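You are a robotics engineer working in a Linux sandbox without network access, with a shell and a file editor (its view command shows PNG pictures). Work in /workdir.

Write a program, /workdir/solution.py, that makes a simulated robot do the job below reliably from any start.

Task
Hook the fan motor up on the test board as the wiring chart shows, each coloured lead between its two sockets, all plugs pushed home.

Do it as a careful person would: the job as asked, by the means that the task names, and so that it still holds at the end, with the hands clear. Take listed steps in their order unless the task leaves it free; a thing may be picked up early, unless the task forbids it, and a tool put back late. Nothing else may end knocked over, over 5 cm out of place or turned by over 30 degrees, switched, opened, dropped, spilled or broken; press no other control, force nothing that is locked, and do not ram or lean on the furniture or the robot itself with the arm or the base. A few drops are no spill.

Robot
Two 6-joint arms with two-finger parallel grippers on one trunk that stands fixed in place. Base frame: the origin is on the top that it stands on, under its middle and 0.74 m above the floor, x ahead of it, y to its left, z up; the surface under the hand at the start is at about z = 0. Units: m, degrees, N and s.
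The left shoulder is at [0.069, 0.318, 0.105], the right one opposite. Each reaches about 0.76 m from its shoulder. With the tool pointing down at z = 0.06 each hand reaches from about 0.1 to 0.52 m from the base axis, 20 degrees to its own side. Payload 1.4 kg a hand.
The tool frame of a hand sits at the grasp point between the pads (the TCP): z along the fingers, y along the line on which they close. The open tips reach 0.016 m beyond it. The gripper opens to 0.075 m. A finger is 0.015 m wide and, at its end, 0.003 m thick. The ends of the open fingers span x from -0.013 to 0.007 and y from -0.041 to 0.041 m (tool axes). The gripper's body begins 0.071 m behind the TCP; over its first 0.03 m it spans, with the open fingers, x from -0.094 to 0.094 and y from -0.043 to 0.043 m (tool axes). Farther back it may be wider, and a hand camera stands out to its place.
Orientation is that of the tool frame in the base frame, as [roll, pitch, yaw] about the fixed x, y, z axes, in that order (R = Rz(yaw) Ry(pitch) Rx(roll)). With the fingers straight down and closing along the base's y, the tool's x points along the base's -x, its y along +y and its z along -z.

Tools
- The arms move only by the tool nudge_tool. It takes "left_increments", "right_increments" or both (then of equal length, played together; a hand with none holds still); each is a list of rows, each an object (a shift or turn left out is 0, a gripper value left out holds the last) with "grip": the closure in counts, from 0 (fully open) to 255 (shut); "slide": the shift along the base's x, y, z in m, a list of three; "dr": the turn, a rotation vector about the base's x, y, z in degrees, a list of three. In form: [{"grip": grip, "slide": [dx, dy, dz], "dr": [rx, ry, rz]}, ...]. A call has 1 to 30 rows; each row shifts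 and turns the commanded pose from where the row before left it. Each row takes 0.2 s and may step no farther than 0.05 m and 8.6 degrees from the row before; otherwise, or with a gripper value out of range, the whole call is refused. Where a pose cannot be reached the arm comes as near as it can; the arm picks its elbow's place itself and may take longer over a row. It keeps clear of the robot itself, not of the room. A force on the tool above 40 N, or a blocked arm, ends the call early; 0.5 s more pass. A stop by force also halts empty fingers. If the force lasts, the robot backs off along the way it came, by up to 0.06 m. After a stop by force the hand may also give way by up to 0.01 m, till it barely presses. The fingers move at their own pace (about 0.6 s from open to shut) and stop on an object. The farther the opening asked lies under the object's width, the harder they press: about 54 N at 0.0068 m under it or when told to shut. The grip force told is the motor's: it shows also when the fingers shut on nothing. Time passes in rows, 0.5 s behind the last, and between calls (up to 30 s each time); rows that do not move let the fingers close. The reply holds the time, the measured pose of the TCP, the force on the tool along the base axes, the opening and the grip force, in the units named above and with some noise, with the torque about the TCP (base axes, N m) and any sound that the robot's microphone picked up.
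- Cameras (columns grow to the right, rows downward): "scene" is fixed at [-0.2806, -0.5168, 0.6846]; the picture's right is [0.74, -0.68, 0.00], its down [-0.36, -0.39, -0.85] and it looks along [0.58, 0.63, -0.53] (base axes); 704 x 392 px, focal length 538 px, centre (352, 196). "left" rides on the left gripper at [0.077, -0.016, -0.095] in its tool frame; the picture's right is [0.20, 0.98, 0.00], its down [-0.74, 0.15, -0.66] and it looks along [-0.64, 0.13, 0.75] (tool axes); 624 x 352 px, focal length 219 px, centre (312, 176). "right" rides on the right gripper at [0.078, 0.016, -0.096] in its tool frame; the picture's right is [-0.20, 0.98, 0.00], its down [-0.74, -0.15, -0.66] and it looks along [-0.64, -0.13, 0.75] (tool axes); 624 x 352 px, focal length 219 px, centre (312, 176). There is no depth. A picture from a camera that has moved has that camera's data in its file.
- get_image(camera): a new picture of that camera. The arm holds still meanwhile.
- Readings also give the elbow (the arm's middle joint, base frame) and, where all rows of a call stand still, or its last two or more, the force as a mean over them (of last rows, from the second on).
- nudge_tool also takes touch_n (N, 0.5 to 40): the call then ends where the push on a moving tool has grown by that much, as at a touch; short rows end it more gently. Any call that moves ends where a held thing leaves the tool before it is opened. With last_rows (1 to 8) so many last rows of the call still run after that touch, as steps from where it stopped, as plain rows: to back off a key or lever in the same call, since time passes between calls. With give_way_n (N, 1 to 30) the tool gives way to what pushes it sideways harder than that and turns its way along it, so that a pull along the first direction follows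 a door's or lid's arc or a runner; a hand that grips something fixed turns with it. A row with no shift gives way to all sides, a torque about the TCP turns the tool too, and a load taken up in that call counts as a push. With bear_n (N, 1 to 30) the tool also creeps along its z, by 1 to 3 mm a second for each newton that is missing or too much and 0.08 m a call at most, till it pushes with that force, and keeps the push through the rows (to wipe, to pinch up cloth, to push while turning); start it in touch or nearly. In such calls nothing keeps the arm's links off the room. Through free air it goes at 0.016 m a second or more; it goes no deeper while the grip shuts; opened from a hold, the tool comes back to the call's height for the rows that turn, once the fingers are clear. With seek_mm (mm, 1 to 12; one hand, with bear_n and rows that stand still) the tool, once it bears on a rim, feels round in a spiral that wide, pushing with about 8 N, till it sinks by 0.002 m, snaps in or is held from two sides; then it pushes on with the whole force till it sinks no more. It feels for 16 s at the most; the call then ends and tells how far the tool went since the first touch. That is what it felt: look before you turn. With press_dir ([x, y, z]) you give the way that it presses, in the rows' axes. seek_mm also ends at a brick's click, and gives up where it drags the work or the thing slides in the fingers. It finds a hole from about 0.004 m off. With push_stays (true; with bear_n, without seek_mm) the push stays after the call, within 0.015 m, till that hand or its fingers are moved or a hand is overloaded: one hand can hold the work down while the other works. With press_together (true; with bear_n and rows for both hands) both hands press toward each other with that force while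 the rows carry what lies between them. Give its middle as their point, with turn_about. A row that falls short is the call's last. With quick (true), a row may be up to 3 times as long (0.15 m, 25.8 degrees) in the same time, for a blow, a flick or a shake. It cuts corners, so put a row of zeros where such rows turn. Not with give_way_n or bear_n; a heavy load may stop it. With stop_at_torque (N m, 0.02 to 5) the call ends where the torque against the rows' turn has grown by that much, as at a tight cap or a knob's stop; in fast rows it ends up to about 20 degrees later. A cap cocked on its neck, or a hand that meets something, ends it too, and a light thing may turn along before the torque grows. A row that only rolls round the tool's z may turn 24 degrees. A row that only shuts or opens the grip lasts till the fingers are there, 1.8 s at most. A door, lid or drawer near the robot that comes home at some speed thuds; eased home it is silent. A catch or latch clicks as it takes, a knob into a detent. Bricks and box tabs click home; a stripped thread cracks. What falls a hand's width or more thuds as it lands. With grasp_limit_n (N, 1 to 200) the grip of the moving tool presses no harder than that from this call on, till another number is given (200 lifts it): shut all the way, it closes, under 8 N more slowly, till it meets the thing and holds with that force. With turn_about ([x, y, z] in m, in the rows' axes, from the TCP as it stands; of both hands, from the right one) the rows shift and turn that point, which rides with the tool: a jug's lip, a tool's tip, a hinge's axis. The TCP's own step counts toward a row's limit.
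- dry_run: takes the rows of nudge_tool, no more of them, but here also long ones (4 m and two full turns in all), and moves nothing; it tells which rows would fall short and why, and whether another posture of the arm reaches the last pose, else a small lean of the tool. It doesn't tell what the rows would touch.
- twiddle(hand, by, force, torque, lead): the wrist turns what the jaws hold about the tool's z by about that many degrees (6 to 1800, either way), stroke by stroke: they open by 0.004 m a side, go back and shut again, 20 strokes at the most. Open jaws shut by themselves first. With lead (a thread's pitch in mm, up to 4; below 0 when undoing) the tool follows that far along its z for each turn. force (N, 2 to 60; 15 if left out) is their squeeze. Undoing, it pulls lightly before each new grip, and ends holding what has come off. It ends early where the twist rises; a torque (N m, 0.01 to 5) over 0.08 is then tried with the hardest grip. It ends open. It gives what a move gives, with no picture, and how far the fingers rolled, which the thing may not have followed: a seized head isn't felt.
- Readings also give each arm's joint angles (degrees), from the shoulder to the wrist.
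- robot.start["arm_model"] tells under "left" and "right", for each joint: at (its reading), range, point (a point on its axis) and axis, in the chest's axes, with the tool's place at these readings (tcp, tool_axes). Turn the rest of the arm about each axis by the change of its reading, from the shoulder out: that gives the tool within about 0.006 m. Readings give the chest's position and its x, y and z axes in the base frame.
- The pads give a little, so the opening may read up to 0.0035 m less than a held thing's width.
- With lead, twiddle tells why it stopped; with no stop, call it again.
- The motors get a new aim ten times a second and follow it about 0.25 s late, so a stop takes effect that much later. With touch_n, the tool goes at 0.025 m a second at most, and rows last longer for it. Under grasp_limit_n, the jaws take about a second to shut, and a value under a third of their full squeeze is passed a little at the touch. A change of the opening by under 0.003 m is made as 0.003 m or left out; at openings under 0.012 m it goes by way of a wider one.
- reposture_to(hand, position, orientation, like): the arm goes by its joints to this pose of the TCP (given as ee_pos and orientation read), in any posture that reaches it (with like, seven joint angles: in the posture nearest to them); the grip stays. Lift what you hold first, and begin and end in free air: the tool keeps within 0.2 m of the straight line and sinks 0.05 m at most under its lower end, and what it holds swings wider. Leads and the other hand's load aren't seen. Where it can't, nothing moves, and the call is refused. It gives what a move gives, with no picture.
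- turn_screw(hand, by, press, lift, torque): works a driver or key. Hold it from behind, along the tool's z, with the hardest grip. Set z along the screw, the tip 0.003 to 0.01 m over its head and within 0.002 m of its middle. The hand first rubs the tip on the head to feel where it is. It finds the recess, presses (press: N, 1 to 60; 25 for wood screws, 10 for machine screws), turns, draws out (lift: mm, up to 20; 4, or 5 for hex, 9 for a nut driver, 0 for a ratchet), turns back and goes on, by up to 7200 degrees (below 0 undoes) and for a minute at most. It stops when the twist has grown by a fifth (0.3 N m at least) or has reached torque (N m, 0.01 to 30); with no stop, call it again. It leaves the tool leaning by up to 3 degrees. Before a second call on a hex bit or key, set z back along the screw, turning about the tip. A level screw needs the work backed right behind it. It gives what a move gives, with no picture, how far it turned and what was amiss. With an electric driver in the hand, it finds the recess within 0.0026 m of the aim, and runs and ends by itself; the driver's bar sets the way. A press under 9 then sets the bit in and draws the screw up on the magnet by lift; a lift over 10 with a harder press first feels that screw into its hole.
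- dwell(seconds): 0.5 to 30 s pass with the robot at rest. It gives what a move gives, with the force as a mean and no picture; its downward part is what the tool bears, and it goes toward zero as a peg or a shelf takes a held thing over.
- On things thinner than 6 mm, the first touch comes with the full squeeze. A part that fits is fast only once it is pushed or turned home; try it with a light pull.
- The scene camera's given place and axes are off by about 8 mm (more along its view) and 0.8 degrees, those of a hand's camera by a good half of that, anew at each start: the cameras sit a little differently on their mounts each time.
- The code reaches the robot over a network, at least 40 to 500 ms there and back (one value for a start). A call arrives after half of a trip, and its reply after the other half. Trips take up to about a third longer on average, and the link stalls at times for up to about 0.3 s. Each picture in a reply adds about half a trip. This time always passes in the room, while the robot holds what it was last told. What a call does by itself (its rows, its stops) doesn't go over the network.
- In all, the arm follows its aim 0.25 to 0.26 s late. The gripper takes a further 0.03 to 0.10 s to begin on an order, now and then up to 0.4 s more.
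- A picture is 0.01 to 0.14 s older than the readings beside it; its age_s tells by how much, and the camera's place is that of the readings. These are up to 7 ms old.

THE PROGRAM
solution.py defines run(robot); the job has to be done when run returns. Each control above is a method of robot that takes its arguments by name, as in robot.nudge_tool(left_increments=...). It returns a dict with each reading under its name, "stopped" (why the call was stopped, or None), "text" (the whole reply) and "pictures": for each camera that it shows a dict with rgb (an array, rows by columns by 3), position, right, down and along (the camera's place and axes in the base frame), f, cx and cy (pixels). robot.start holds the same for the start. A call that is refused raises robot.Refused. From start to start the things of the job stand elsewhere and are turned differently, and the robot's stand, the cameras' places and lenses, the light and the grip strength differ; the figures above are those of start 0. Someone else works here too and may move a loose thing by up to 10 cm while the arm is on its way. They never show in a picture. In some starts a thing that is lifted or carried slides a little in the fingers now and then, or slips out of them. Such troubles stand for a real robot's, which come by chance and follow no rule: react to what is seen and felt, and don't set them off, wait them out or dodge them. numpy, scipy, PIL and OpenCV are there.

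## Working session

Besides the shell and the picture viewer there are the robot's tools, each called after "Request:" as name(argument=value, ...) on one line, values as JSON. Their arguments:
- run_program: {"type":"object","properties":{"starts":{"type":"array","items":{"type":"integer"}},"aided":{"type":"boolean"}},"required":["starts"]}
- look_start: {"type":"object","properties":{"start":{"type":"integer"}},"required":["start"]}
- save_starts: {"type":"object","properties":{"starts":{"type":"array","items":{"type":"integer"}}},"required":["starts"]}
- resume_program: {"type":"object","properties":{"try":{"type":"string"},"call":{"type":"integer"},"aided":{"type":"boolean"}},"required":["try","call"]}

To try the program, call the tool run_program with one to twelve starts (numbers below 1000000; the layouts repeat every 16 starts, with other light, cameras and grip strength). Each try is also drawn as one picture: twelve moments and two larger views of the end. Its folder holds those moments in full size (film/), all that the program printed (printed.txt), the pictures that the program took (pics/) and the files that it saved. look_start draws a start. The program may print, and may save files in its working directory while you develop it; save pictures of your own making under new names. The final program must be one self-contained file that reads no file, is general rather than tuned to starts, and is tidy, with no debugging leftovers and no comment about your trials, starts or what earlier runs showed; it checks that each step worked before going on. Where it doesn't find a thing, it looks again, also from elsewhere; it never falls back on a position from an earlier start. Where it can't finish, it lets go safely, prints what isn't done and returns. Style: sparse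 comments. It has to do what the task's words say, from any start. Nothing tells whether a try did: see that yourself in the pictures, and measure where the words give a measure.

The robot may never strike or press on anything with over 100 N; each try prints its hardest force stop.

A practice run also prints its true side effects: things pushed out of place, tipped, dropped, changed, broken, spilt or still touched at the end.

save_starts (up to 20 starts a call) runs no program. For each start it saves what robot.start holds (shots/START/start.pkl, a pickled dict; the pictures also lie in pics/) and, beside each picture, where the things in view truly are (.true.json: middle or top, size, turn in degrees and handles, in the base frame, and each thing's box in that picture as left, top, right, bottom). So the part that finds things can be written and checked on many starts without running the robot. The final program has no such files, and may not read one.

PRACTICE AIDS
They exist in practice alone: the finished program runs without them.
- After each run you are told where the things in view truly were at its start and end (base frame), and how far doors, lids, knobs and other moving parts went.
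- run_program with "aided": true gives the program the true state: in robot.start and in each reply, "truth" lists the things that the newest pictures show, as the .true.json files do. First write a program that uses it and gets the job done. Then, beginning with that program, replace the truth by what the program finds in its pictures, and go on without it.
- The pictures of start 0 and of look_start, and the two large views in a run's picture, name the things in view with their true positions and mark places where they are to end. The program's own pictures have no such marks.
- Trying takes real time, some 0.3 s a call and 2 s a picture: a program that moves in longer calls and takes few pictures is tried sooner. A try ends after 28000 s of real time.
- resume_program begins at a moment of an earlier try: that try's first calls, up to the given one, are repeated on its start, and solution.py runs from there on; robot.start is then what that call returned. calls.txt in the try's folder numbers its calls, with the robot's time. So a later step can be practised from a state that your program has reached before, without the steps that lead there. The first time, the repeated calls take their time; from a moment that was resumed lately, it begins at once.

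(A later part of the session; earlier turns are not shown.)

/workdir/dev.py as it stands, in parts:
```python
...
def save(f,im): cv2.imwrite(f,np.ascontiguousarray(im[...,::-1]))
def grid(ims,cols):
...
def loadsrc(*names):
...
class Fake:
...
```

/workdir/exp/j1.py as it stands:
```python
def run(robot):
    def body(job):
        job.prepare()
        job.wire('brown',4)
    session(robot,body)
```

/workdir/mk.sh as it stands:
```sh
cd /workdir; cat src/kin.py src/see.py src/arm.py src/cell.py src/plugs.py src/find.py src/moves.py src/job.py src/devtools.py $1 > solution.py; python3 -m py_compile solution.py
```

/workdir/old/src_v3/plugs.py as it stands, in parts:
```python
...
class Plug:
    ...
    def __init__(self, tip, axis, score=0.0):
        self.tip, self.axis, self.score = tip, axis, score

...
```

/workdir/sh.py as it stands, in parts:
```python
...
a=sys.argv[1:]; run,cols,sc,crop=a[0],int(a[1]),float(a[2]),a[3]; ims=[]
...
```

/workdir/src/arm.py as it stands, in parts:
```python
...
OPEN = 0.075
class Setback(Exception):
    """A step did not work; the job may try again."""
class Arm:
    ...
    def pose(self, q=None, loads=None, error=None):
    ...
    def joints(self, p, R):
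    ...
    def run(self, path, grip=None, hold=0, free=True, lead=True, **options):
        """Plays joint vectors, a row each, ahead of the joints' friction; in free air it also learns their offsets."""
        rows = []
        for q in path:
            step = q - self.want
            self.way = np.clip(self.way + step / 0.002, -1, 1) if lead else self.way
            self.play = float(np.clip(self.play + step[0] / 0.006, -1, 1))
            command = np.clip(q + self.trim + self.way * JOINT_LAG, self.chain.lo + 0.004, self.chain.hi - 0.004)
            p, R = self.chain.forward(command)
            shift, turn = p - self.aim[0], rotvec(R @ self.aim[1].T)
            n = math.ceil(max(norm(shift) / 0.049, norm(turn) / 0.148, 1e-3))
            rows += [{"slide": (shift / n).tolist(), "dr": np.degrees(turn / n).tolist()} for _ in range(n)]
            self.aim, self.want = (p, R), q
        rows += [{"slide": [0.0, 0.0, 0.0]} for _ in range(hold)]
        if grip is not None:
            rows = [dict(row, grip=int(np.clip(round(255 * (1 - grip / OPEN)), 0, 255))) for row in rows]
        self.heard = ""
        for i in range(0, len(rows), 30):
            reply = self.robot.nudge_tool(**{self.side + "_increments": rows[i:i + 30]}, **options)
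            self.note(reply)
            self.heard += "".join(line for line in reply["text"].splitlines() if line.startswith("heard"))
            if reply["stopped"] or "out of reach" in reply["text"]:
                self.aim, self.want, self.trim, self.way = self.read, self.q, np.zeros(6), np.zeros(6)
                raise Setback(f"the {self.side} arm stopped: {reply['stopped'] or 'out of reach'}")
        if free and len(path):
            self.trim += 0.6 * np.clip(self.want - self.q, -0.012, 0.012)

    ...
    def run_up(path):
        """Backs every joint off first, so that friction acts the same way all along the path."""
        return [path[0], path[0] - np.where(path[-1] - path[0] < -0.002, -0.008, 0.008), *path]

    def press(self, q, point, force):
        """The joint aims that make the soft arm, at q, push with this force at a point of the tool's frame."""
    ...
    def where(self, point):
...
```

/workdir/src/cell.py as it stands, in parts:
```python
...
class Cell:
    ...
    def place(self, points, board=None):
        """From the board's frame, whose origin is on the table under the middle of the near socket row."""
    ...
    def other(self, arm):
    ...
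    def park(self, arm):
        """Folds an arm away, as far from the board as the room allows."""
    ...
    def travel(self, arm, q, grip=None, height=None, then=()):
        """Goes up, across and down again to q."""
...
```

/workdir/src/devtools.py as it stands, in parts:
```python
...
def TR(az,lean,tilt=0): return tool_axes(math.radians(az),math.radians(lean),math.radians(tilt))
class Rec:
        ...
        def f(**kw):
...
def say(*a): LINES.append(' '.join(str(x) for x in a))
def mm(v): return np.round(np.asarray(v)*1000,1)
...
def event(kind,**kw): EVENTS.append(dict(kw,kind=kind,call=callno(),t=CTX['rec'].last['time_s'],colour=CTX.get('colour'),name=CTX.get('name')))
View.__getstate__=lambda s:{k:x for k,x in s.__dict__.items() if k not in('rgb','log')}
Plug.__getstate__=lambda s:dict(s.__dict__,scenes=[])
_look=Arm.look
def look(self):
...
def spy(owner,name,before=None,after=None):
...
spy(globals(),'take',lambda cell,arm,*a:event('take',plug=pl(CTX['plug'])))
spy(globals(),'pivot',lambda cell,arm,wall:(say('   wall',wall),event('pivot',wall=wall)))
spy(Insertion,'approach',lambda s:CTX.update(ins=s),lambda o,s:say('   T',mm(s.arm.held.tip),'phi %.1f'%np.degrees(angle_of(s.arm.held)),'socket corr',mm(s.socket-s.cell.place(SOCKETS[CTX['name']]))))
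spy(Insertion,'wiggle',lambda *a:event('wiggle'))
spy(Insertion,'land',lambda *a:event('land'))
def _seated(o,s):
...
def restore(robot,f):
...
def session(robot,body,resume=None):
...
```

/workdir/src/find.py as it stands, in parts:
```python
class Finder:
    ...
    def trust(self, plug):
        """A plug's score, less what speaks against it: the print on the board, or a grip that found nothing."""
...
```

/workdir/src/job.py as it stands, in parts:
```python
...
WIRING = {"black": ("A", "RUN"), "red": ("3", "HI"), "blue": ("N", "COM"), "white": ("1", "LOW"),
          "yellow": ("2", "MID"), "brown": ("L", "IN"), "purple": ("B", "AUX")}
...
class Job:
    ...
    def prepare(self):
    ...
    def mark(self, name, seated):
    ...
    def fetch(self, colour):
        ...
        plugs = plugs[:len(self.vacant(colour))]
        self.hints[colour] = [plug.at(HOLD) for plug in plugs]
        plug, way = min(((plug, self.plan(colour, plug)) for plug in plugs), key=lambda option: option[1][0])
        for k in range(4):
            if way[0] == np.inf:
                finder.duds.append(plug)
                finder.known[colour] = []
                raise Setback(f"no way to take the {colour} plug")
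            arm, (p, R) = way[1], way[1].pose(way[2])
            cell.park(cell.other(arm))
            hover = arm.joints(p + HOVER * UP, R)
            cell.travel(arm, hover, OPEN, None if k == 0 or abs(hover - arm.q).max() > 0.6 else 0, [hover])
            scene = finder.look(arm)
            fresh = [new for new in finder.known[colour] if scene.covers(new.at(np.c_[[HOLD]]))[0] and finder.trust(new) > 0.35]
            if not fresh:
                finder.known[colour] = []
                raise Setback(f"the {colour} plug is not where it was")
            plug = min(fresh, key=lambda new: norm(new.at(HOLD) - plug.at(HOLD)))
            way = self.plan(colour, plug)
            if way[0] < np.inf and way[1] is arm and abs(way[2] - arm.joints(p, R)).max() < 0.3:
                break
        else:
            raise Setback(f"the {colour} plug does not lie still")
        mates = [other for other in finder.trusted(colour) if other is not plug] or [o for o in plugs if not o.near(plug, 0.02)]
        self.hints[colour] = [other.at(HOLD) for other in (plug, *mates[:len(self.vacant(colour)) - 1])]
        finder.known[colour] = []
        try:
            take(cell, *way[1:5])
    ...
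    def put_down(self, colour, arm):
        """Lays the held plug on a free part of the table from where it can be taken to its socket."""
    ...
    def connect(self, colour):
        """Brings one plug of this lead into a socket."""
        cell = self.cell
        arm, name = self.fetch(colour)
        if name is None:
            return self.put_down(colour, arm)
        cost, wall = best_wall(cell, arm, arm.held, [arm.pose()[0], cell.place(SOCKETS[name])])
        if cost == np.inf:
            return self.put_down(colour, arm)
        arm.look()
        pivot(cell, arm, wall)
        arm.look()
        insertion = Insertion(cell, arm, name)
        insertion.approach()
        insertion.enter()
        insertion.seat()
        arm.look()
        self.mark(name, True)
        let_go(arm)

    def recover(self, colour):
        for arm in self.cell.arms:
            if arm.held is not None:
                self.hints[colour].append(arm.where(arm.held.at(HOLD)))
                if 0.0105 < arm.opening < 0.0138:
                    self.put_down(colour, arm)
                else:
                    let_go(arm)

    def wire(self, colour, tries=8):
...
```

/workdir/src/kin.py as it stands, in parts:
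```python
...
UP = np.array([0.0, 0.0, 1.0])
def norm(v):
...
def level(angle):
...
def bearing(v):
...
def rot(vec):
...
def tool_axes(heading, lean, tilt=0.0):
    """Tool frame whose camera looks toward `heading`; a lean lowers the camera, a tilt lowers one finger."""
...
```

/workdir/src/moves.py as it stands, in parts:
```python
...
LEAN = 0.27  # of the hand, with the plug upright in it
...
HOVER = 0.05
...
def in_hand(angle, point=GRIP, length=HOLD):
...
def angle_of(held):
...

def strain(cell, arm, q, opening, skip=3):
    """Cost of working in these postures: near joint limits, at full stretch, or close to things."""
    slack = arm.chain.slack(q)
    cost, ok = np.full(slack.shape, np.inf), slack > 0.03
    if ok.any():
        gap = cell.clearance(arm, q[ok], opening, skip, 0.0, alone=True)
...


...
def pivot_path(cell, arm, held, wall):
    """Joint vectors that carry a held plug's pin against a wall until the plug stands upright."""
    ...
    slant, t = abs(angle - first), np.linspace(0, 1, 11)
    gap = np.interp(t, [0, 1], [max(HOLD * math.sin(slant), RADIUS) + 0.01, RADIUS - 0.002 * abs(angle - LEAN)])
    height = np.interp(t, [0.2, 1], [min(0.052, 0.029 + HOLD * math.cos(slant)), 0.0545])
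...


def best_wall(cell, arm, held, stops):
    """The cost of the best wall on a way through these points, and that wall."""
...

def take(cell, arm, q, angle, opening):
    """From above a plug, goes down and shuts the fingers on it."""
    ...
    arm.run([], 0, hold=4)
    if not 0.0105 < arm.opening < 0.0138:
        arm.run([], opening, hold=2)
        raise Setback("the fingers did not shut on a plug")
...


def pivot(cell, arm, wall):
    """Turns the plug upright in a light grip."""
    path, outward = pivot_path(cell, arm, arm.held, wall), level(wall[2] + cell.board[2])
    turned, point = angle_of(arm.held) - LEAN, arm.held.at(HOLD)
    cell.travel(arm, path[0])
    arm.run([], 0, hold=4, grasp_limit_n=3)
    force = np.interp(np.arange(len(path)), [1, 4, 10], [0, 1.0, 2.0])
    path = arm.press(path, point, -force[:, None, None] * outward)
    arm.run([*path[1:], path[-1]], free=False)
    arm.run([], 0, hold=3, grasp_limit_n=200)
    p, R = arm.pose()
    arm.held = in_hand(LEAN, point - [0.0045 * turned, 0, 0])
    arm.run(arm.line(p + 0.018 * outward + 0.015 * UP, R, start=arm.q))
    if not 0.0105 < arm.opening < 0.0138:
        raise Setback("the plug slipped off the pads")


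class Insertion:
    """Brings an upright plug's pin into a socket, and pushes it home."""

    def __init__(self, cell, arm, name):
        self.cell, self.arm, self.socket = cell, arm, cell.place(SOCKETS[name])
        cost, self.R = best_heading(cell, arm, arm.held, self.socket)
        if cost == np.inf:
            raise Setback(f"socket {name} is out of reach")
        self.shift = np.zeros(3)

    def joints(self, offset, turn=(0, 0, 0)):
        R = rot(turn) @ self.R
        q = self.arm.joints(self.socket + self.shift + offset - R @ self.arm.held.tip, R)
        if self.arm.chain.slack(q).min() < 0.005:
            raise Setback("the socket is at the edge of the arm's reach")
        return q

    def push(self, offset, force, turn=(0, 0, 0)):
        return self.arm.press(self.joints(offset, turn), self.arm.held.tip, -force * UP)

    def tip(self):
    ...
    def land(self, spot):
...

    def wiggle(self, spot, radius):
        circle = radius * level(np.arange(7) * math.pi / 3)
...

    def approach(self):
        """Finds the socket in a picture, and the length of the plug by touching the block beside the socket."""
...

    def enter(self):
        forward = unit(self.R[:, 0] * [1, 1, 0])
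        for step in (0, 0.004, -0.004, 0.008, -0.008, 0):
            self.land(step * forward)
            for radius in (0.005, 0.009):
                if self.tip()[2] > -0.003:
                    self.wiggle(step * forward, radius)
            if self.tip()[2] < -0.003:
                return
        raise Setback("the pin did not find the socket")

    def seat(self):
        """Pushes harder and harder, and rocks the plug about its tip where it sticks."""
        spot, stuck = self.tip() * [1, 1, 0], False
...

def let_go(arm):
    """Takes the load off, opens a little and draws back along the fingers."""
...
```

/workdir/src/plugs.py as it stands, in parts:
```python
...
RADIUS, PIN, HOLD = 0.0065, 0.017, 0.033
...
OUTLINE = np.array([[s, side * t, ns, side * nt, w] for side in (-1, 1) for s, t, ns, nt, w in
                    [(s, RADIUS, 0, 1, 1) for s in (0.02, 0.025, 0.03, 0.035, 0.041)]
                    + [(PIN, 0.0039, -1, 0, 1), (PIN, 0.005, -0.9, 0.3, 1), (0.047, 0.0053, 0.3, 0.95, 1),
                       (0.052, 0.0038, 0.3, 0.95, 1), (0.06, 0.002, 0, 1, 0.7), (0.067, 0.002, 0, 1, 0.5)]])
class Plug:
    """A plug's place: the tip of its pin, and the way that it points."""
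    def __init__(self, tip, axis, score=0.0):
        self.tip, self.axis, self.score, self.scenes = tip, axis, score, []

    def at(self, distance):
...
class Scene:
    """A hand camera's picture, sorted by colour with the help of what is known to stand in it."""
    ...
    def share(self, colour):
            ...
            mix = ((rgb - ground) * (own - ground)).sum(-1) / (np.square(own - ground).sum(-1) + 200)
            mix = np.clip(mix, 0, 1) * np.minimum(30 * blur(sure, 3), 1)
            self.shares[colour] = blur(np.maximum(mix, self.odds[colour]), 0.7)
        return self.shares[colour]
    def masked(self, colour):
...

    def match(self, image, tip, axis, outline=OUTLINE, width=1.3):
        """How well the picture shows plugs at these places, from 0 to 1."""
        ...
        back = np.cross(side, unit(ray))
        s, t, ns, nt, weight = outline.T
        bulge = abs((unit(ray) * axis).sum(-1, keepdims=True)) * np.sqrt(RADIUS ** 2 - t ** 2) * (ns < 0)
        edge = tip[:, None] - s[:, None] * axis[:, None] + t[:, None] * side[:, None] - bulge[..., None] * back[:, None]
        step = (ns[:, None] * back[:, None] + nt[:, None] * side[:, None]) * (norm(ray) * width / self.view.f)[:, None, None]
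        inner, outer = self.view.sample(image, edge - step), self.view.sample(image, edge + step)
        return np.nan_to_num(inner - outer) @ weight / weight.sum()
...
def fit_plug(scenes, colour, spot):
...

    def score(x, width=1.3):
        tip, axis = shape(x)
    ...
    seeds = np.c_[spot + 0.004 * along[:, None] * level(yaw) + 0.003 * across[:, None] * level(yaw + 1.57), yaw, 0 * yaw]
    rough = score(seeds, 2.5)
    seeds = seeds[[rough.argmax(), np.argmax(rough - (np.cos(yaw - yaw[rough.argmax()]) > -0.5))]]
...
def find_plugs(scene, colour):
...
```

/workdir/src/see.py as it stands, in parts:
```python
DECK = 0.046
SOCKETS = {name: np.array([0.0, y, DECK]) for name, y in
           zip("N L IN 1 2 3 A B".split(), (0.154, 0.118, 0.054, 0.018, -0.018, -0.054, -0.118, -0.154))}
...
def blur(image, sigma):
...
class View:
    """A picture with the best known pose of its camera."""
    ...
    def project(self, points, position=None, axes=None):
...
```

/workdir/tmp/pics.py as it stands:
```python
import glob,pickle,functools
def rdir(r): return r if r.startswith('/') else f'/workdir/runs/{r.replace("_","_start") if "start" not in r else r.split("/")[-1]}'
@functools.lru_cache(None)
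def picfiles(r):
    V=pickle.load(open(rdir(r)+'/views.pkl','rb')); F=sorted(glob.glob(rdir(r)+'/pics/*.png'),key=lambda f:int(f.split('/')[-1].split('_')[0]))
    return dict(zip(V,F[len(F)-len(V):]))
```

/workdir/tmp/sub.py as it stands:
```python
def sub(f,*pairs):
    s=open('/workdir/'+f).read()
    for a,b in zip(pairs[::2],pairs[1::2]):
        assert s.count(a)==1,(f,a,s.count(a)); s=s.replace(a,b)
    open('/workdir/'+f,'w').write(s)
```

View /workdir/tmp/b.png

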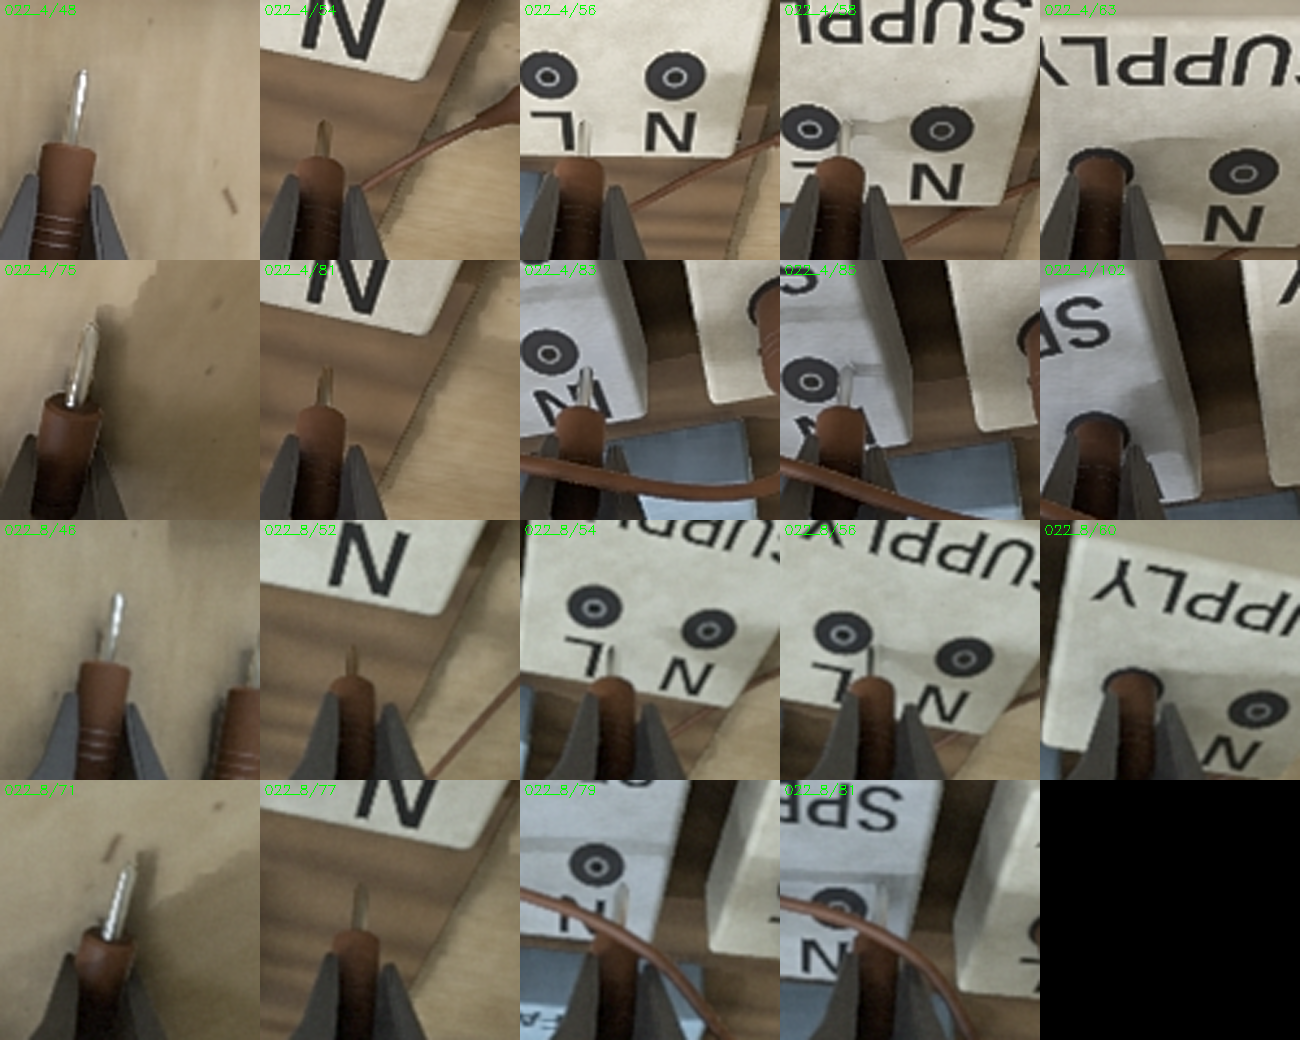

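View /workdir/tmp/a.png

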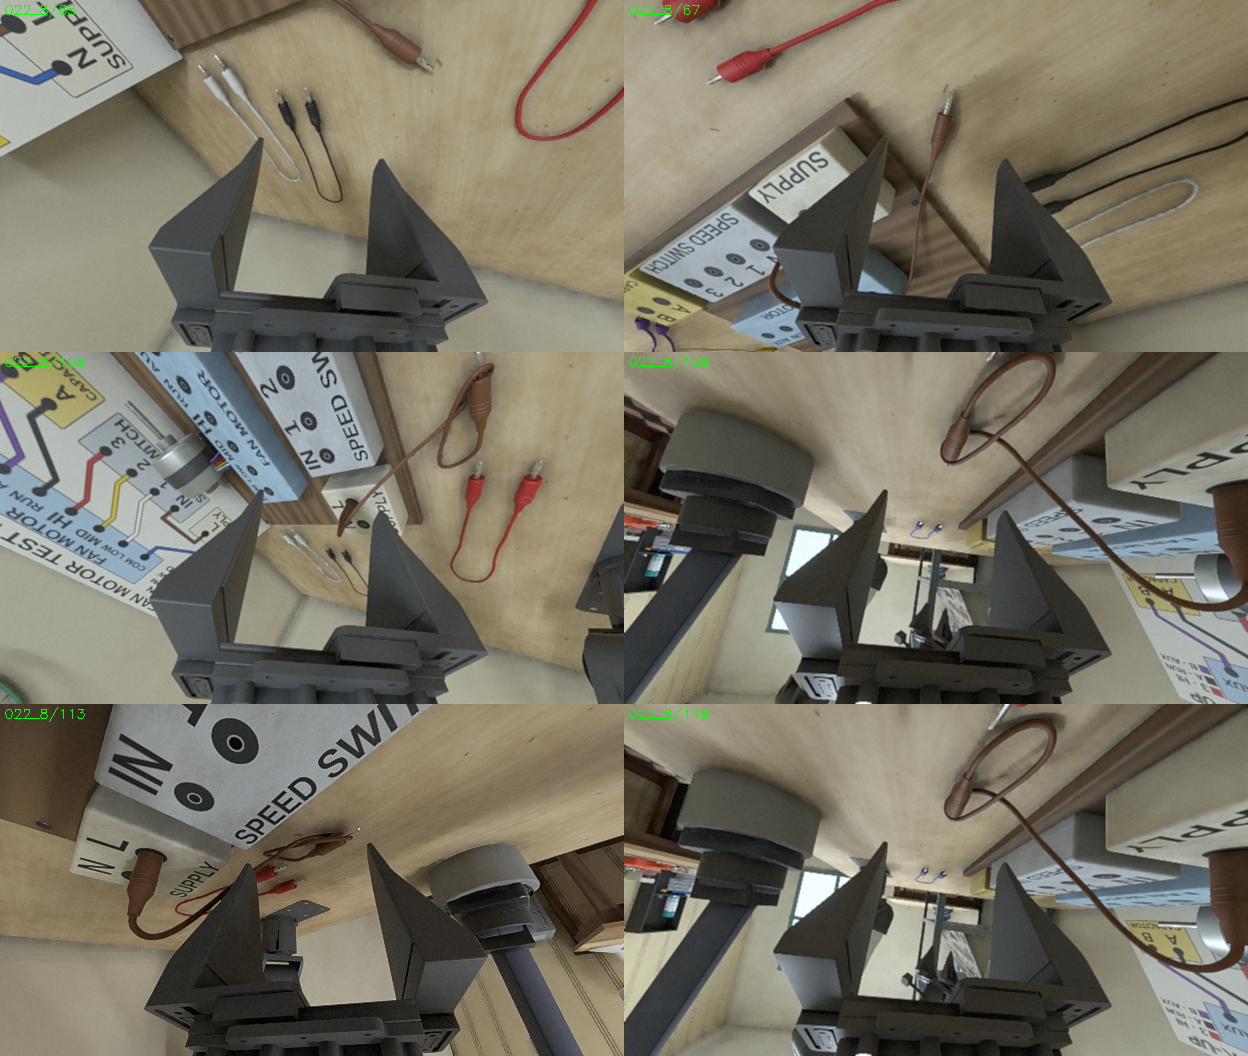

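```bash
cd /workdir
cat > tmp/load.py <<'E'
exec(open('/workdir/dev.py').read()); loadsrc('see','arm','cell','plugs','find','moves','job','devtools'); exec(open('/workdir/tmp/pics.py').read())
class Run:
    def __init__(s,r):
        s.r=r; s.d=rdir(r); s.log=pickle.load(open(s.d+'/log.pkl','rb')); s.V=pickle.load(open(s.d+'/views.pkl','rb')); s.E=pickle.load(open(s.d+'/events.pkl','rb'))
        s.cks=sorted(int(f.split('/c')[-1][:-4]) for f in glob.glob(s.d+'/c[0-9]*.pkl'))
    def job(s,call=1e9): return restore(Fake(s.log),f'{s.d}/c{max([c for c in s.cks if c<=call] or s.cks[:1])}.pkl')
    def view(s,k):
        v=View.__new__(View); v.__dict__.update(s.V[k]); v.rgb=cv2.imread(picfiles(s.r)[k])[...,::-1].copy(); v.log=np.log(v.rgb.astype(np.float32)+8); return v
    def scene(s,k):
        job=s.job(k); cell=job.cell; v=s.view(k); arm=cell.arms[v.side=='right']; o=cell.other(arm); o.q,o.opening=v.other; cell.boxes=v.boxes
        return Scene(cell,arm,v)
def draw(sc,plugs,im=None):
    im=sc.view.rgb.copy() if im is None else im
    for p in plugs:
        for d,col in ((0,(255,0,0)),(0.017,(0,255,0)),(0.055,(0,0,255))): cv2.circle(im,tuple((sc.view.project(p.at(d))-.5).round().astype(int).tolist()),1,col,-1)
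    return im
E
cat > tmp/q1.py <<'E'
exec(open('/workdir/tmp/load.py').read())
ims=[]
for r,k in (('022_4',44),('022_4',68),('022_4',71),('022_8',65),('022_8',67),('022_8',106),('022_8',121)):
    sc=Run(r).scene(k); P=find_plugs(sc,'brown'); p=P[0]; im=sc.masked('brown')
    print(r,k,round(p.score,2),[round(float(sc.match(im,p.tip[None],p.axis[None],width=w)[0]),2) for w in (1.3,2,2.5)],[round(float(sc.match(im,p.tip[None],p.axis[None],OUTLINE[[i,i+11]],2)[0]),2) for i in range(11)])
    u,v=np.clip(sc.view.project(p.at(0.03)).astype(int)-50,0,[524,252])
    ims.append([cv2.resize(x[v:v+100,u:u+100],None,fx=2,fy=2) for x in (draw(sc,P),np.repeat((255*np.nan_to_num(im,nan=.3))[...,None],3,2).astype(np.uint8))])
save('tmp/a.png',grid([i[0] for i in ims]+[i[1] for i in ims],7))
E
OMP_NUM_THREADS=1 python3 tmp/q1.py; grep -c wig0.009 runs/019_start8/say.txt; grep -c wig0.005 runs/019_start8/say.txt
```

```text
022_4 44 0.74 [0.74, 0.85, 0.88] [0.93, 0.82, 0.86, 0.89, 0.88, 0.86, 0.93, 0.76, 0.76, 0.83, 0.88]
022_4 68 0.66 [0.66, 0.69, 0.71] [0.89, 0.87, 0.79, 0.82, 0.96, 0.33, 0.67, 0.94, 0.47, 0.43, 0.0]
022_4 71 0.55 [0.55, 0.65, 0.68] [0.72, 0.72, 0.84, 0.93, 0.95, 0.45, 0.63, 0.79, 0.6, -0.37, 0.42]
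022_8 65 0.67 [0.67, 0.74, 0.77] [0.76, 0.73, 0.68, 0.78, 0.77, 0.52, 0.74, 0.85, 0.73, 0.78, 0.79]
022_8 67 0.54 [0.54, 0.65, 0.69] [0.72, 0.6, 0.66, 0.74, 0.7, 0.45, 0.68, 0.69, 0.79, 0.67, 0.25]
022_8 106 0.71 [0.72, 0.82, 0.85] [0.86, 0.49, 0.92, 0.77, 0.88, 0.79, 0.73, 0.93, 0.92, 0.93, 0.95]
022_8 121 0.64 [0.64, 0.76, 0.78] [0.38, 0.94, 0.93, 0.83, 0.71, 0.62, 0.69, 0.81, 0.85, 0.83, 0.89]
0
10
```

View /workdir/tmp/a.png

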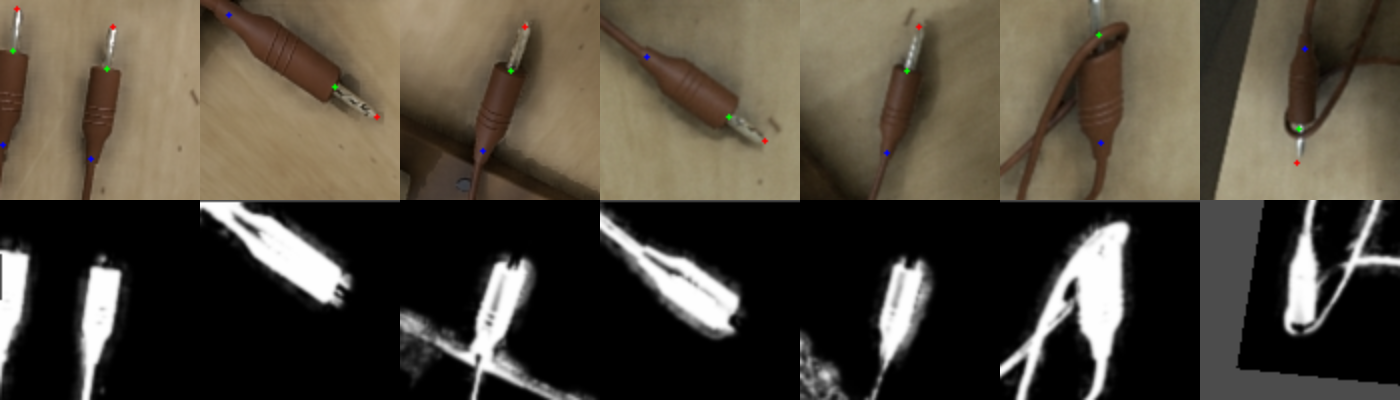

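```bash
cd /workdir && python3 - <<'E'
exec(open('/workdir/tmp/sub.py').read())
sub('src/plugs.py',
"            mix = np.clip(mix, 0, 1) * np.minimum(30 * blur(sure, 3), 1)\n",
"            stray = np.square(rgb - ground - mix[..., None] * (own - ground)).sum(-1) / (np.square(rgb).sum(-1) + 3000)\n"
"            mix = np.clip(mix, 0, 1) * np.minimum(30 * blur(sure, 3), 1) * np.exp(-stray / 0.006)\n",
"def match(self, image, tip, axis, outline=OUTLINE, width=1.3):","def match(self, image, tip, axis, width=1.0):",
"outline.T","OUTLINE.T",
"        step = (ns[:, None] * back[:, None] + nt[:, None] * side[:, None]) * (norm(ray) * width / self.view.f)[:, None, None]\n",
"        width = width * np.maximum(1.3 * norm(ray) / self.view.f, 0.0014)[:, None, None]\n        step = width * (ns[:, None] * back[:, None] + nt[:, None] * side[:, None])\n",
"def score(x, width=1.3):","def score(x, width=1.0):","score(seeds, 2.5)","score(seeds, 1.8)",
"self.tip, self.axis, self.score, self.scenes = tip, axis, score, []","self.tip, self.axis, self.score = tip, axis, score")
sub('src/devtools.py',"Plug.__getstate__=lambda s:dict(s.__dict__,scenes=[])\n","",
"spy(Insertion,'approach'","spy(globals(),'gauge',None,lambda o,cell,arm,wall,flat:(say('   GAUGE T',mm(arm.held.tip),'phi %.1f'%np.degrees(angle_of(arm.held))),event('gauge',tip=arm.held.tip.copy(),angle=angle_of(arm.held),wall=wall,side=arm.side)))\nspy(Insertion,'approach'",
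"spy(Insertion,'land',lambda *a:event('land'))","spy(Insertion,'land',None,lambda o,s,spot:event('land',spot=spot,tip=s.tip()))",
"spy(Insertion,'wiggle',lambda *a:event('wiggle'))","spy(Insertion,'wiggle',None,lambda o,s,spot:event('wiggle',tip=s.tip()))\nspy(Insertion,'enter',None,lambda o,s:event('entered',T=(s.socket+s.tip()[2]*UP-s.arm.pose()[0])@s.arm.pose()[1],guess=s.arm.held.tip.copy(),ok=o))",
"spy(globals(),'pivot',lambda cell,arm,wall:(say('   wall',wall),event('pivot',wall=wall)))","spy(globals(),'pivot',lambda cell,arm,wall:(CTX.update(ins=None),say('   wall',wall),event('pivot',wall=wall,angle=angle_of(arm.held))))")
sub('src/arm.py',"-0.008, 0.008)","-0.012, 0.012)")
s=open('/workdir/src/moves.py').read()
a,b=s.index("def pivot(cell"),s.index("class Insertion")
s=s[:a]+'''def pivot(cell, arm, wall):
    """Turns the plug upright in a light grip."""
    path, outward = pivot_path(cell, arm, arm.held, wall), level(wall[2] + cell.board[2])
    turned, point = angle_of(arm.held) - LEAN, arm.held.at(HOLD)
    cell.travel(arm, path[0], height=None if norm(arm.pose(path[0])[0] - arm.pose()[0]) > 0.04 else 0)
    arm.run([], 0, hold=4, grasp_limit_n=3)
    force = np.interp(np.arange(len(path)), [1, 4, 10], [0, 1.0, 2.2])
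    path = arm.press(path, point, -force[:, None, None] * outward)
    arm.run([*path[1:], path[-1]], free=False)
    arm.run([], 0, hold=3, grasp_limit_n=200)
    arm.held = in_hand(LEAN, point - [0.005 * turned, 0, 0])
    flat, (p, R) = arm.pose(), arm.pose(arm.q)
    if not is_plug(arm.opening):
        raise Setback("the plug slipped off the pads")
    R = tool_axes(bearing(-R[:, 0]), LEAN)
    spot = cell.place([*wall[:2], DECK - 0.008]) - R @ arm.held.tip
    path = arm.joints(spot + np.array([0.012, 0.012, 0.008, 0.004, 0, -0.004, -0.006])[:, None] * outward, R)
    arm.run([*path, *2 * [arm.press(path[-1], arm.held.tip, -outward)]], free=False)
    gauge(cell, arm, wall, flat)
    arm.run([arm.q, path[0]], free=False)


def gauge(cell, arm, wall, flat):
    """Where the plug sits in the hand, from two poses in which it touched the wall: with its barrel, and with its pin."""
    outward, foot = level(wall[2] + cell.board[2]), cell.place([*wall[:2], 0])
    shift, angle = (a.ravel() for a in np.meshgrid(np.arange(-0.016, 0.016, 0.0002), np.arange(-0.7, 0.7, 0.015)))
    plugs = in_hand(LEAN + angle[:, None], (arm.held.at(HOLD) + shift[:, None] * [1, 0, 0])[:, None])
    s = np.arange(0.002, 0.034, 0.001)
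    cost = (shift / 0.006) ** 2 + (angle / 0.2) ** 2
    for p, R in (flat, arm.pose()):
        points = p + plugs.at(s[:, None]) @ R.T
        gap = (points - foot) @ outward - np.where(s < PIN, 0.002, RADIUS) + np.maximum(points[..., 2] - DECK + 0.001, 0) * 2
        cost += (gap.min(1) / 0.0004) ** 2
    arm.held = Plug(plugs.tip[cost.argmin(), 0], plugs.axis[cost.argmin(), 0])


'''+s[b:]
a,b=s.index("    def wiggle("),s.index("    def approach(")
s=s[:a]+'''    def wiggle(self, spot):
        circle = 0.006 * level(np.arange(7) * math.pi / 3)
        self.arm.run([self.push(spot + step - 0.003 * UP, 2) for step in (*circle, 0)], free=False, lead=False)

'''+s[b:]
a,b=s.index("    def enter("),s.index("    def seat(")
s=s[:a]+'''    def enter(self):
        """Sets the pin down on the socket, then round it, until it sinks."""
        forward = bearing(self.R[:, 0])
        for radius, turn in ((0, 0), (4, 0), (4, 180), (3.5, 90), (3.5, 270), (8, 0), (8, 180)):
            spot = radius / 1000 * level(forward + math.radians(turn))
            self.land(spot)
            if self.tip()[2] > -0.003:
                self.wiggle(spot)
            if self.tip()[2] < -0.003:
                return True
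        return False

'''+s[b:]
s=s.replace("    if not 0.0105 < arm.opening < 0.0138:\n        arm.run([], opening","    if not is_plug(arm.opening):\n        arm.run([], opening")
s=s.replace("def strain(",'''def is_plug(opening):
    return 0.0105 < opening < 0.0138


def strain(''')
s=s.replace("RADIUS - 0.002 * abs(angle - LEAN)","RADIUS - 0.003 * abs(angle - LEAN)")
s=s.replace('''def take(''','''def inspection(cell, arm, q):
    """A posture above a grip from which the camera looks down on the plug."""
    p, R = arm.pose(q)
    lean, turn = -math.asin(R[2, 0]), np.radians([0, 10, 20, 30, 40])
    above = arm.joints(p + HOVER * UP, R @ rot(turn[:, None] * [0, 1, 0]))
    return above[np.argmin(strain(cell, arm, above, OPEN).clip(0, 9) + 3 * np.maximum(lean - turn, 0) + turn)]


def take(''')
open('/workdir/src/moves.py','w').write(s)
sub('src/job.py',
"""            arm, (p, R) = way[1], way[1].pose(way[2])
            cell.park(cell.other(arm))
            hover = arm.joints(p + HOVER * UP, R)
""","""            arm, aim = way[1:3]
            cell.park(cell.other(arm))
            hover = inspection(cell, arm, aim)
""",
"finder.trust(new) > 0.35]","finder.trust(new) > 0.45]",
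"abs(way[2] - arm.joints(p, R)).max() < 0.3","abs(way[2] - aim).max() < 0.35",
"""        cost, wall = best_wall(cell, arm, arm.held, [arm.pose()[0], cell.place(SOCKETS[name])])
        if cost == np.inf:
            return self.put_down(colour, arm)
        arm.look()
        pivot(cell, arm, wall)
        arm.look()
        insertion = Insertion(cell, arm, name)
        insertion.approach()
        insertion.enter()
        insertion.seat()
        arm.look()
        self.mark(name, True)
        let_go(arm)
""","""        arm.look()
        for k in range(4):
            cost, wall = best_wall(cell, arm, arm.held, [arm.pose()[0], cell.place(SOCKETS[name])])
            if cost == np.inf:
                break
            pivot(cell, arm, wall)
            if abs(angle_of(arm.held) - LEAN) > 0.2 and k < 2:
                continue
            insertion = Insertion(cell, arm, name)
            insertion.approach()
            if insertion.enter():
                insertion.seat()
                self.mark(name, True)
                return let_go(arm)
        raise Setback(f"the {colour} plug did not get into socket {name}")
""",
"if 0.0105 < arm.opening < 0.0138:","if is_plug(arm.opening):")
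E
cat > tmp/q2.py <<'E'
exec(open('/workdir/tmp/load.py').read())
R_=Run('022_8'); job=R_.job(); cell=job.cell; arm=cell.arms[0]
for lean in (-33,0,20,39):
    q=arm.joints(cell.place([-0.1,0.1,0.016]),TR(-60,lean)); h=inspection(cell,arm,q); R=arm.pose(h)[1]; print(lean,np.degrees(np.arctan2(R[:2,2]@level(math.radians(-60))[:2],-R[2,2])).round(1))
for r,k in (('022_4',44),('022_4',68),('022_4',71),('022_8',65),('022_8',67),('022_8',106),('022_8',121)):
    sc=Run(r).scene(k); print([round(p.score,2) for p in find_plugs(sc,'brown')])
E
OMP_NUM_THREADS=1 python3 tmp/q2.py
```

```text
-33 -33.0
0 -0.0
20 -0.0
39 -1.0
[0.8, 0.49]
[0.79]
[0.66]
[0.77]
[0.67]
[0.73]
[0.68]
```

```bash
cd /workdir && cat > exp/j2.py <<'E'
def run(robot):
    def body(job):
        job.prepare()
        for colour in WIRING:
            job.wire(colour,5)
        for arm in job.cell.arms: job.cell.park(arm)
    session(robot,body)
E
sh mk.sh exp/j2.py
```

```text
(no output)
```

Request:
run_program(starts=[0,1,3,4,8,11], aided=true)

```text
start 0: the program ran to its end; ended at 1456 s after 723 calls; force stops 0; side effects: none; picture: runs/023_start0/film.png
truly, at the start (base frame, m): brown patch lead middle [0.314, 0.638, 0.003]; brown banana plug middle [0.318, 0.522, 0.007], turned 7.0 degrees; brown banana plug middle [0.355, 0.53, 0.007], turned -161.0 degrees; blue patch lead middle [0.19, -0.098, 0.003]; blue banana plug middle [0.162, 0.014, 0.007], turned -172.0 degrees; blue banana plug middle [0.2, 0.017, 0.007], turned 3.0 degrees; white patch lead middle [0.501, 0.595, 0.003]; white banana plug middle [0.507, 0.48, 0.007], turned 8.0 degrees; white banana plug middle [0.544, 0.488, 0.007], turned -160.0 degrees; yellow patch lead middle [0.539, -0.155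, 0.003]; yellow banana plug middle [0.456, -0.075, 0.007], turned -143.0 degrees; yellow banana plug middle [0.487, -0.052, 0.007], turned 35.0 degrees; red patch lead middle [0.154, 0.573, 0.003]; red banana plug middle [0.204, 0.469, 0.007], turned 35.0 degrees; red banana plug middle [0.236, 0.491, 0.007], turned -144.0 degrees; black patch lead middle [0.441, 0.638, 0.003]
truly, at the end (base frame, m): brown patch lead middle [0.384, 0.355, 0.068]; brown banana plug middle [0.297, 0.344, 0.057], turned -15.0 degrees; blue patch lead middle [0.513, 0.262, 0.102]; blue banana plug middle [0.484, 0.147, 0.031], turned -120.0 degrees; blue banana plug middle [0.415, 0.31, 0.057], turned -176.0 degrees; white patch lead middle [0.326, 0.236, 0.083]; white banana plug middle [0.415, 0.274, 0.057], turned 47.0 degrees; white banana plug middle [0.297, 0.244, 0.057], turned -136.0 degrees; yellow patch lead middle [0.402, 0.209, 0.092]; yellow banana plug middle [0.297, 0.208, 0.059], turned 143.0 degrees; yellow banana plug middle [0.415, 0.238, 0.057], turned 143.0 degrees; red patch lead middle [0.367, 0.133, 0.076]; red banana plug middle [0.415, 0.202, 0.057], turned 164.0 degrees; red banana plug middle [0.297, 0.172, 0.057], turned -14.0 degrees; black patch lead middle [0.367, 0.1, 0.055]; black banana plug middle [0.297, 0.108, 0.057], turned -15.0 degrees
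seated 12 setbacks 12 cpu 65

start 1: the program ran to its end; ended at 1212 s after 605 calls; force stops 0; side effects: none; picture: runs/023_start1/film.png
truly, at the start (base frame, m): brown patch lead middle [0.301, 0.533, 0.003]; brown banana plug middle [0.27, 0.421, 0.007], turned -11.0 degrees; brown banana plug middle [0.307, 0.417, 0.007], turned -179.0 degrees; blue patch lead middle [0.227, -0.202, 0.003]; blue banana plug middle [0.193, -0.092, 0.007], turned -166.0 degrees; blue banana plug middle [0.23, -0.087, 0.007], turned 6.0 degrees; white patch lead middle [0.502, 0.548, 0.003]; white banana plug middle [0.477, 0.435, 0.007], turned -8.0 degrees; white banana plug middle [0.515, 0.433, 0.007], turned -175.0 degrees; yellow patch lead middle [0.469, -0.184, 0.003]; yellow banana plug middle [0.383, -0.107, 0.007], turned -140.0 degrees; yellow banana plug middle [0.413, -0.083, 0.007], turned 38.0 degrees; red patch lead middle [0.151, 0.521, 0.003]; red banana plug middle [0.187, 0.411, 0.007], turned 27.0 degrees; red banana plug middle [0.22, 0.428, 0.007], turned -151.0 degrees; black patch lead middle [0.4, 0.535, 0.003]
truly, at the end (base frame, m): brown patch lead middle [0.312, 0.239, 0.084]; brown banana plug middle [0.247, 0.23, 0.057], turned -120.0 degrees; brown banana plug middle [0.244, 0.259, 0.039], turned -17.0 degrees; blue patch lead middle [0.42, 0.288, 0.03]; blue banana plug middle [0.351, 0.242, 0.053], turned 175.0 degrees; white patch lead middle [0.377, 0.312, 0.045]; white banana plug middle [0.365, 0.224, 0.057], turned 21.0 degrees; white banana plug middle [0.505, 0.386, 0.008], turned -79.0 degrees; yellow patch lead middle [0.289, 0.122, 0.073]; yellow banana plug middle [0.247, 0.158, 0.059], turned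 101.0 degrees; yellow banana plug middle [0.424, 0.09, 0.028], turned 67.0 degrees; red patch lead middle [0.345, 0.09, 0.077]; red banana plug middle [0.365, 0.152, 0.057], turned -97.0 degrees; red banana plug middle [0.247, 0.122, 0.057], turned 4.0 degrees; black patch lead middle [0.309, 0.075, 0.065]; black banana plug middle [0.365, 0.116, 0.057], turned -17.0 degrees
seated 12 setbacks 9 cpu 47

start 3: the program ran to its end; ended at 1546 s after 863 calls; force stops 3, the hardest at 47 N; side effects: none; picture: runs/023_start3/film.png
truly, at the start (base frame, m): brown patch lead middle [0.347, 0.178, 0.003]; brown banana plug middle [0.324, 0.065, 0.007], turned -7.0 degrees; brown banana plug middle [0.362, 0.064, 0.007], turned -174.0 degrees; blue patch lead middle [0.189, -0.56, 0.003]; blue banana plug middle [0.182, -0.445, 0.007], turned -179.0 degrees; blue banana plug middle [0.22, -0.449, 0.007], turned -8.0 degrees; white patch lead middle [0.517, 0.215, 0.004]; white banana plug middle [0.531, 0.1, 0.006], turned -172.0 degrees; white banana plug middle [0.564, 0.111, 0.007], turned -164.0 degrees; yellow patch lead middle [0.439, -0.578, 0.003]; yellow banana plug middle [0.432, -0.463, 0.007], turned 175.0 degrees; yellow banana plug middle [0.47, -0.467, 0.007], turned -7.0 degrees; red patch lead middle [0.239, 0.14, 0.003]; red banana plug middle [0.178, 0.042, 0.007], turned -23.0 degrees; red banana plug middle [0.213, 0.027, 0.007], turned 159.0 degrees; black patch lead middle [0.463, 0.204, 0.004]
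truly, at the end (base frame, m): brown patch lead middle [0.358, -0.102, 0.08]; brown banana plug middle [0.297, -0.056, 0.057], turned -10.0 degrees; brown banana plug middle [0.297, -0.12, 0.057], turned 158.0 degrees; blue patch lead middle [0.492, -0.17, 0.08]; blue banana plug middle [0.45, -0.306, 0.019], turned 159.0 degrees; blue banana plug middle [0.415, -0.09, 0.057], turned -164.0 degrees; white patch lead middle [0.352, -0.18, 0.066]; white banana plug middle [0.297, -0.156, 0.057], turned -105.0 degrees; yellow patch lead middle [0.48, -0.157, 0.09]; yellow banana plug middle [0.415, -0.162, 0.057], turned -146.0 degrees; yellow banana plug middle [0.487, -0.272, 0.023], turned -122.0 degrees; red patch lead middle [0.379, -0.258, 0.086]; red banana plug middle [0.297, -0.228, 0.06], turned 17.0 degrees; red banana plug middle [0.415, -0.198, 0.057], turned 37.0 degrees; black patch lead middle [0.306, -0.245, 0.05]; black banana plug middle [0.234, -0.276, 0.018], turned -122.0 degrees
seated 10 setbacks 17 cpu 100

start 4: the program ran to its end; ended at 1502 s after 729 calls; force stops 1, the hardest at 44 N; side effects: none; picture: runs/023_start4/film.png
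truly, at the start (base frame, m): brown patch lead middle [0.347, 0.301, 0.003]; brown banana plug middle [0.32, 0.189, 0.007], turned -9.0 degrees; brown banana plug middle [0.358, 0.186, 0.007], turned -177.0 degrees; blue patch lead middle [0.29, -0.457, 0.003]; white patch lead middle [0.558, 0.3, 0.003]; white banana plug middle [0.55, 0.184, 0.007], turned 1.0 degrees; white banana plug middle [0.588, 0.188, 0.007], turned -167.0 degrees; yellow patch lead middle [0.509, -0.432, 0.003]; yellow banana plug middle [0.458, -0.328, 0.007], turned -163.0 degrees; yellow banana plug middle [0.495, -0.317, 0.007], turned 15.0 degrees; red patch lead middle [0.229, 0.257, 0.003]; red banana plug middle [0.168, 0.159, 0.007], turned -23.0 degrees; red banana plug middle [0.203, 0.145, 0.007], turned 158.0 degrees; black patch lead middle [0.447, 0.326, 0.003]; black banana plug middle [0.398, 0.221, 0.007], turned -20.0 degrees; black banana plug middle [0.435, 0.211, 0.007], turned 172.0 degrees
truly, at the end (base frame, m): brown patch lead middle [0.324, -0.032, 0.092]; brown banana plug middle [0.297, 0.044, 0.057], turned 1.0 degrees; brown banana plug middle [0.297, -0.02, 0.059], turned 30.0 degrees; blue patch lead middle [0.35, -0.006, 0.053]; blue banana plug middle [0.415, 0.01, 0.059], turned 175.0 degrees; blue banana plug middle [0.232, -0.076, 0.007], turned -180.0 degrees; white patch lead middle [0.347, -0.012, 0.072]; white banana plug middle [0.297, -0.056, 0.059], turned -10.0 degrees; yellow patch lead middle [0.448, -0.043, 0.06]; yellow banana plug middle [0.415, -0.062, 0.057], turned -104.0 degrees; yellow banana plug middle [0.494, -0.152, 0.019], turned -162.0 degrees; red patch lead middle [0.23, 0.259, 0.003]; red banana plug middle [0.168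, 0.159, 0.007], turned -23.0 degrees; red banana plug middle [0.198, 0.152, 0.007], turned -29.0 degrees; black patch lead middle [0.33, -0.109, 0.076]; black banana plug middle [0.297, -0.192, 0.057], turned 16.0 degrees
seated 10 setbacks 13 cpu 73

start 8: the program ran to its end; ended at 1211 s after 625 calls; force stops 0; side effects: none; picture: runs/023_start8/film.png
truly, at the start (base frame, m): brown patch lead middle [0.34, 0.397, 0.003]; brown banana plug middle [0.315, 0.284, 0.007], turned -8.0 degrees; brown banana plug middle [0.352, 0.282, 0.007], turned -176.0 degrees; blue patch lead middle [0.184, -0.321, 0.003]; blue banana plug middle [0.174, -0.206, 0.007], turned -178.0 degrees; blue banana plug middle [0.212, -0.209, 0.007], turned -6.0 degrees; white patch lead middle [0.502, 0.38, 0.003]; white banana plug middle [0.495, 0.265, 0.007], turned 1.0 degrees; white banana plug middle [0.533, 0.268, 0.007], turned -166.0 degrees; yellow patch lead middle [0.467, -0.339, 0.003]; yellow banana plug middle [0.509, -0.231, 0.007], turned 153.0 degrees; yellow banana plug middle [0.542, -0.25, 0.007], turned -32.0 degrees; red patch lead middle [0.192, 0.284, 0.003]; red banana plug middle [0.151, 0.176, 0.007], turned -12.0 degrees; red banana plug middle [0.188, 0.168, 0.007], turned 170.0 degrees; black patch lead middle [0.428, 0.429, 0.003]
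truly, at the end (base frame, m): brown patch lead middle [0.331, 0.074, 0.076]; brown banana plug middle [0.297, 0.144, 0.057], turned -43.0 degrees; brown banana plug middle [0.297, 0.08, 0.057], turned 67.0 degrees; blue patch lead middle [0.249, 0.212, 0.03]; blue banana plug middle [0.297, 0.18, 0.057], turned 104.0 degrees; blue banana plug middle [0.22, 0.127, 0.007], turned 37.0 degrees; white patch lead middle [0.444, 0.155, 0.048]; white banana plug middle [0.415, 0.074, 0.057], turned 7.0 degrees; white banana plug middle [0.564, 0.243, 0.008], turned -55.0 degrees; yellow patch lead middle [0.349, -0.016, 0.086]; yellow banana plug middle [0.297, 0.008, 0.057], turned -13.0 degrees; yellow banana plug middle [0.414, 0.038, 0.065], turned -129.0 degrees; red patch lead middle [0.391, -0.056, 0.077]; red banana plug middle [0.415, 0.002, 0.058], turned -60.0 degrees; red banana plug middle [0.297, -0.028, 0.057], turned -23.0 degrees; black patch lead middle [0.347, -0.023, 0.048]
seated 11 setbacks 12 cpu 70

start 11: the program ran to its end; ended at 1595 s after 737 calls; force stops 0; side effects: none; picture: runs/023_start11/film.png
truly, at the start (base frame, m): brown patch lead middle [0.346, 0.41, 0.003]; brown banana plug middle [0.327, 0.296, 0.007], turned -7.0 degrees; brown banana plug middle [0.365, 0.296, 0.007], turned 3.0 degrees; blue patch lead middle [0.243, -0.305, 0.003]; blue banana plug middle [0.17, -0.215, 0.007], turned -148.0 degrees; blue banana plug middle [0.203, -0.197, 0.007], turned 28.0 degrees; white patch lead middle [0.466, 0.396, 0.003]; white banana plug middle [0.481, 0.282, 0.007], turned 12.0 degrees; white banana plug middle [0.517, 0.293, 0.007], turned -155.0 degrees; yellow patch lead middle [0.538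, -0.378, 0.003]; yellow banana plug middle [0.493, -0.272, 0.007], turned -166.0 degrees; yellow banana plug middle [0.53, -0.263, 0.007], turned 12.0 degrees; red patch lead middle [0.193, 0.296, 0.003]; red banana plug middle [0.144, 0.192, 0.007], turned -16.0 degrees; red banana plug middle [0.18, 0.181, 0.007], turned 165.0 degrees; black patch lead middle [0.4, 0.381, 0.003]
truly, at the end (base frame, m): brown patch lead middle [0.327, 0.067, 0.087]; brown banana plug middle [0.297, 0.08, 0.057], turned -121.0 degrees; brown banana plug middle [0.297, 0.144, 0.057], turned -31.0 degrees; blue patch lead middle [0.368, 0.157, 0.065]; blue banana plug middle [0.297, 0.18, 0.057], turned 46.0 degrees; blue banana plug middle [0.415, 0.11, 0.057], turned -135.0 degrees; white patch lead middle [0.368, 0.015, 0.077]; white banana plug middle [0.415, 0.074, 0.058], turned -47.0 degrees; white banana plug middle [0.297, 0.044, 0.057], turned 119.0 degrees; yellow patch lead middle [0.391, -0.002, 0.076]; yellow banana plug middle [0.297, 0.008, 0.057], turned -136.0 degrees; red patch lead middle [0.398, -0.013, 0.065]; red banana plug middle [0.513, 0.089, 0.021], turned 94.0 degrees; red banana plug middle [0.297, -0.028, 0.057], turned -10.0 degrees; black patch lead middle [0.385, -0.042, 0.073]; black banana plug middle [0.297, -0.092, 0.057], turned -14.0 degrees
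seated 13 setbacks 5 cpu 69
```

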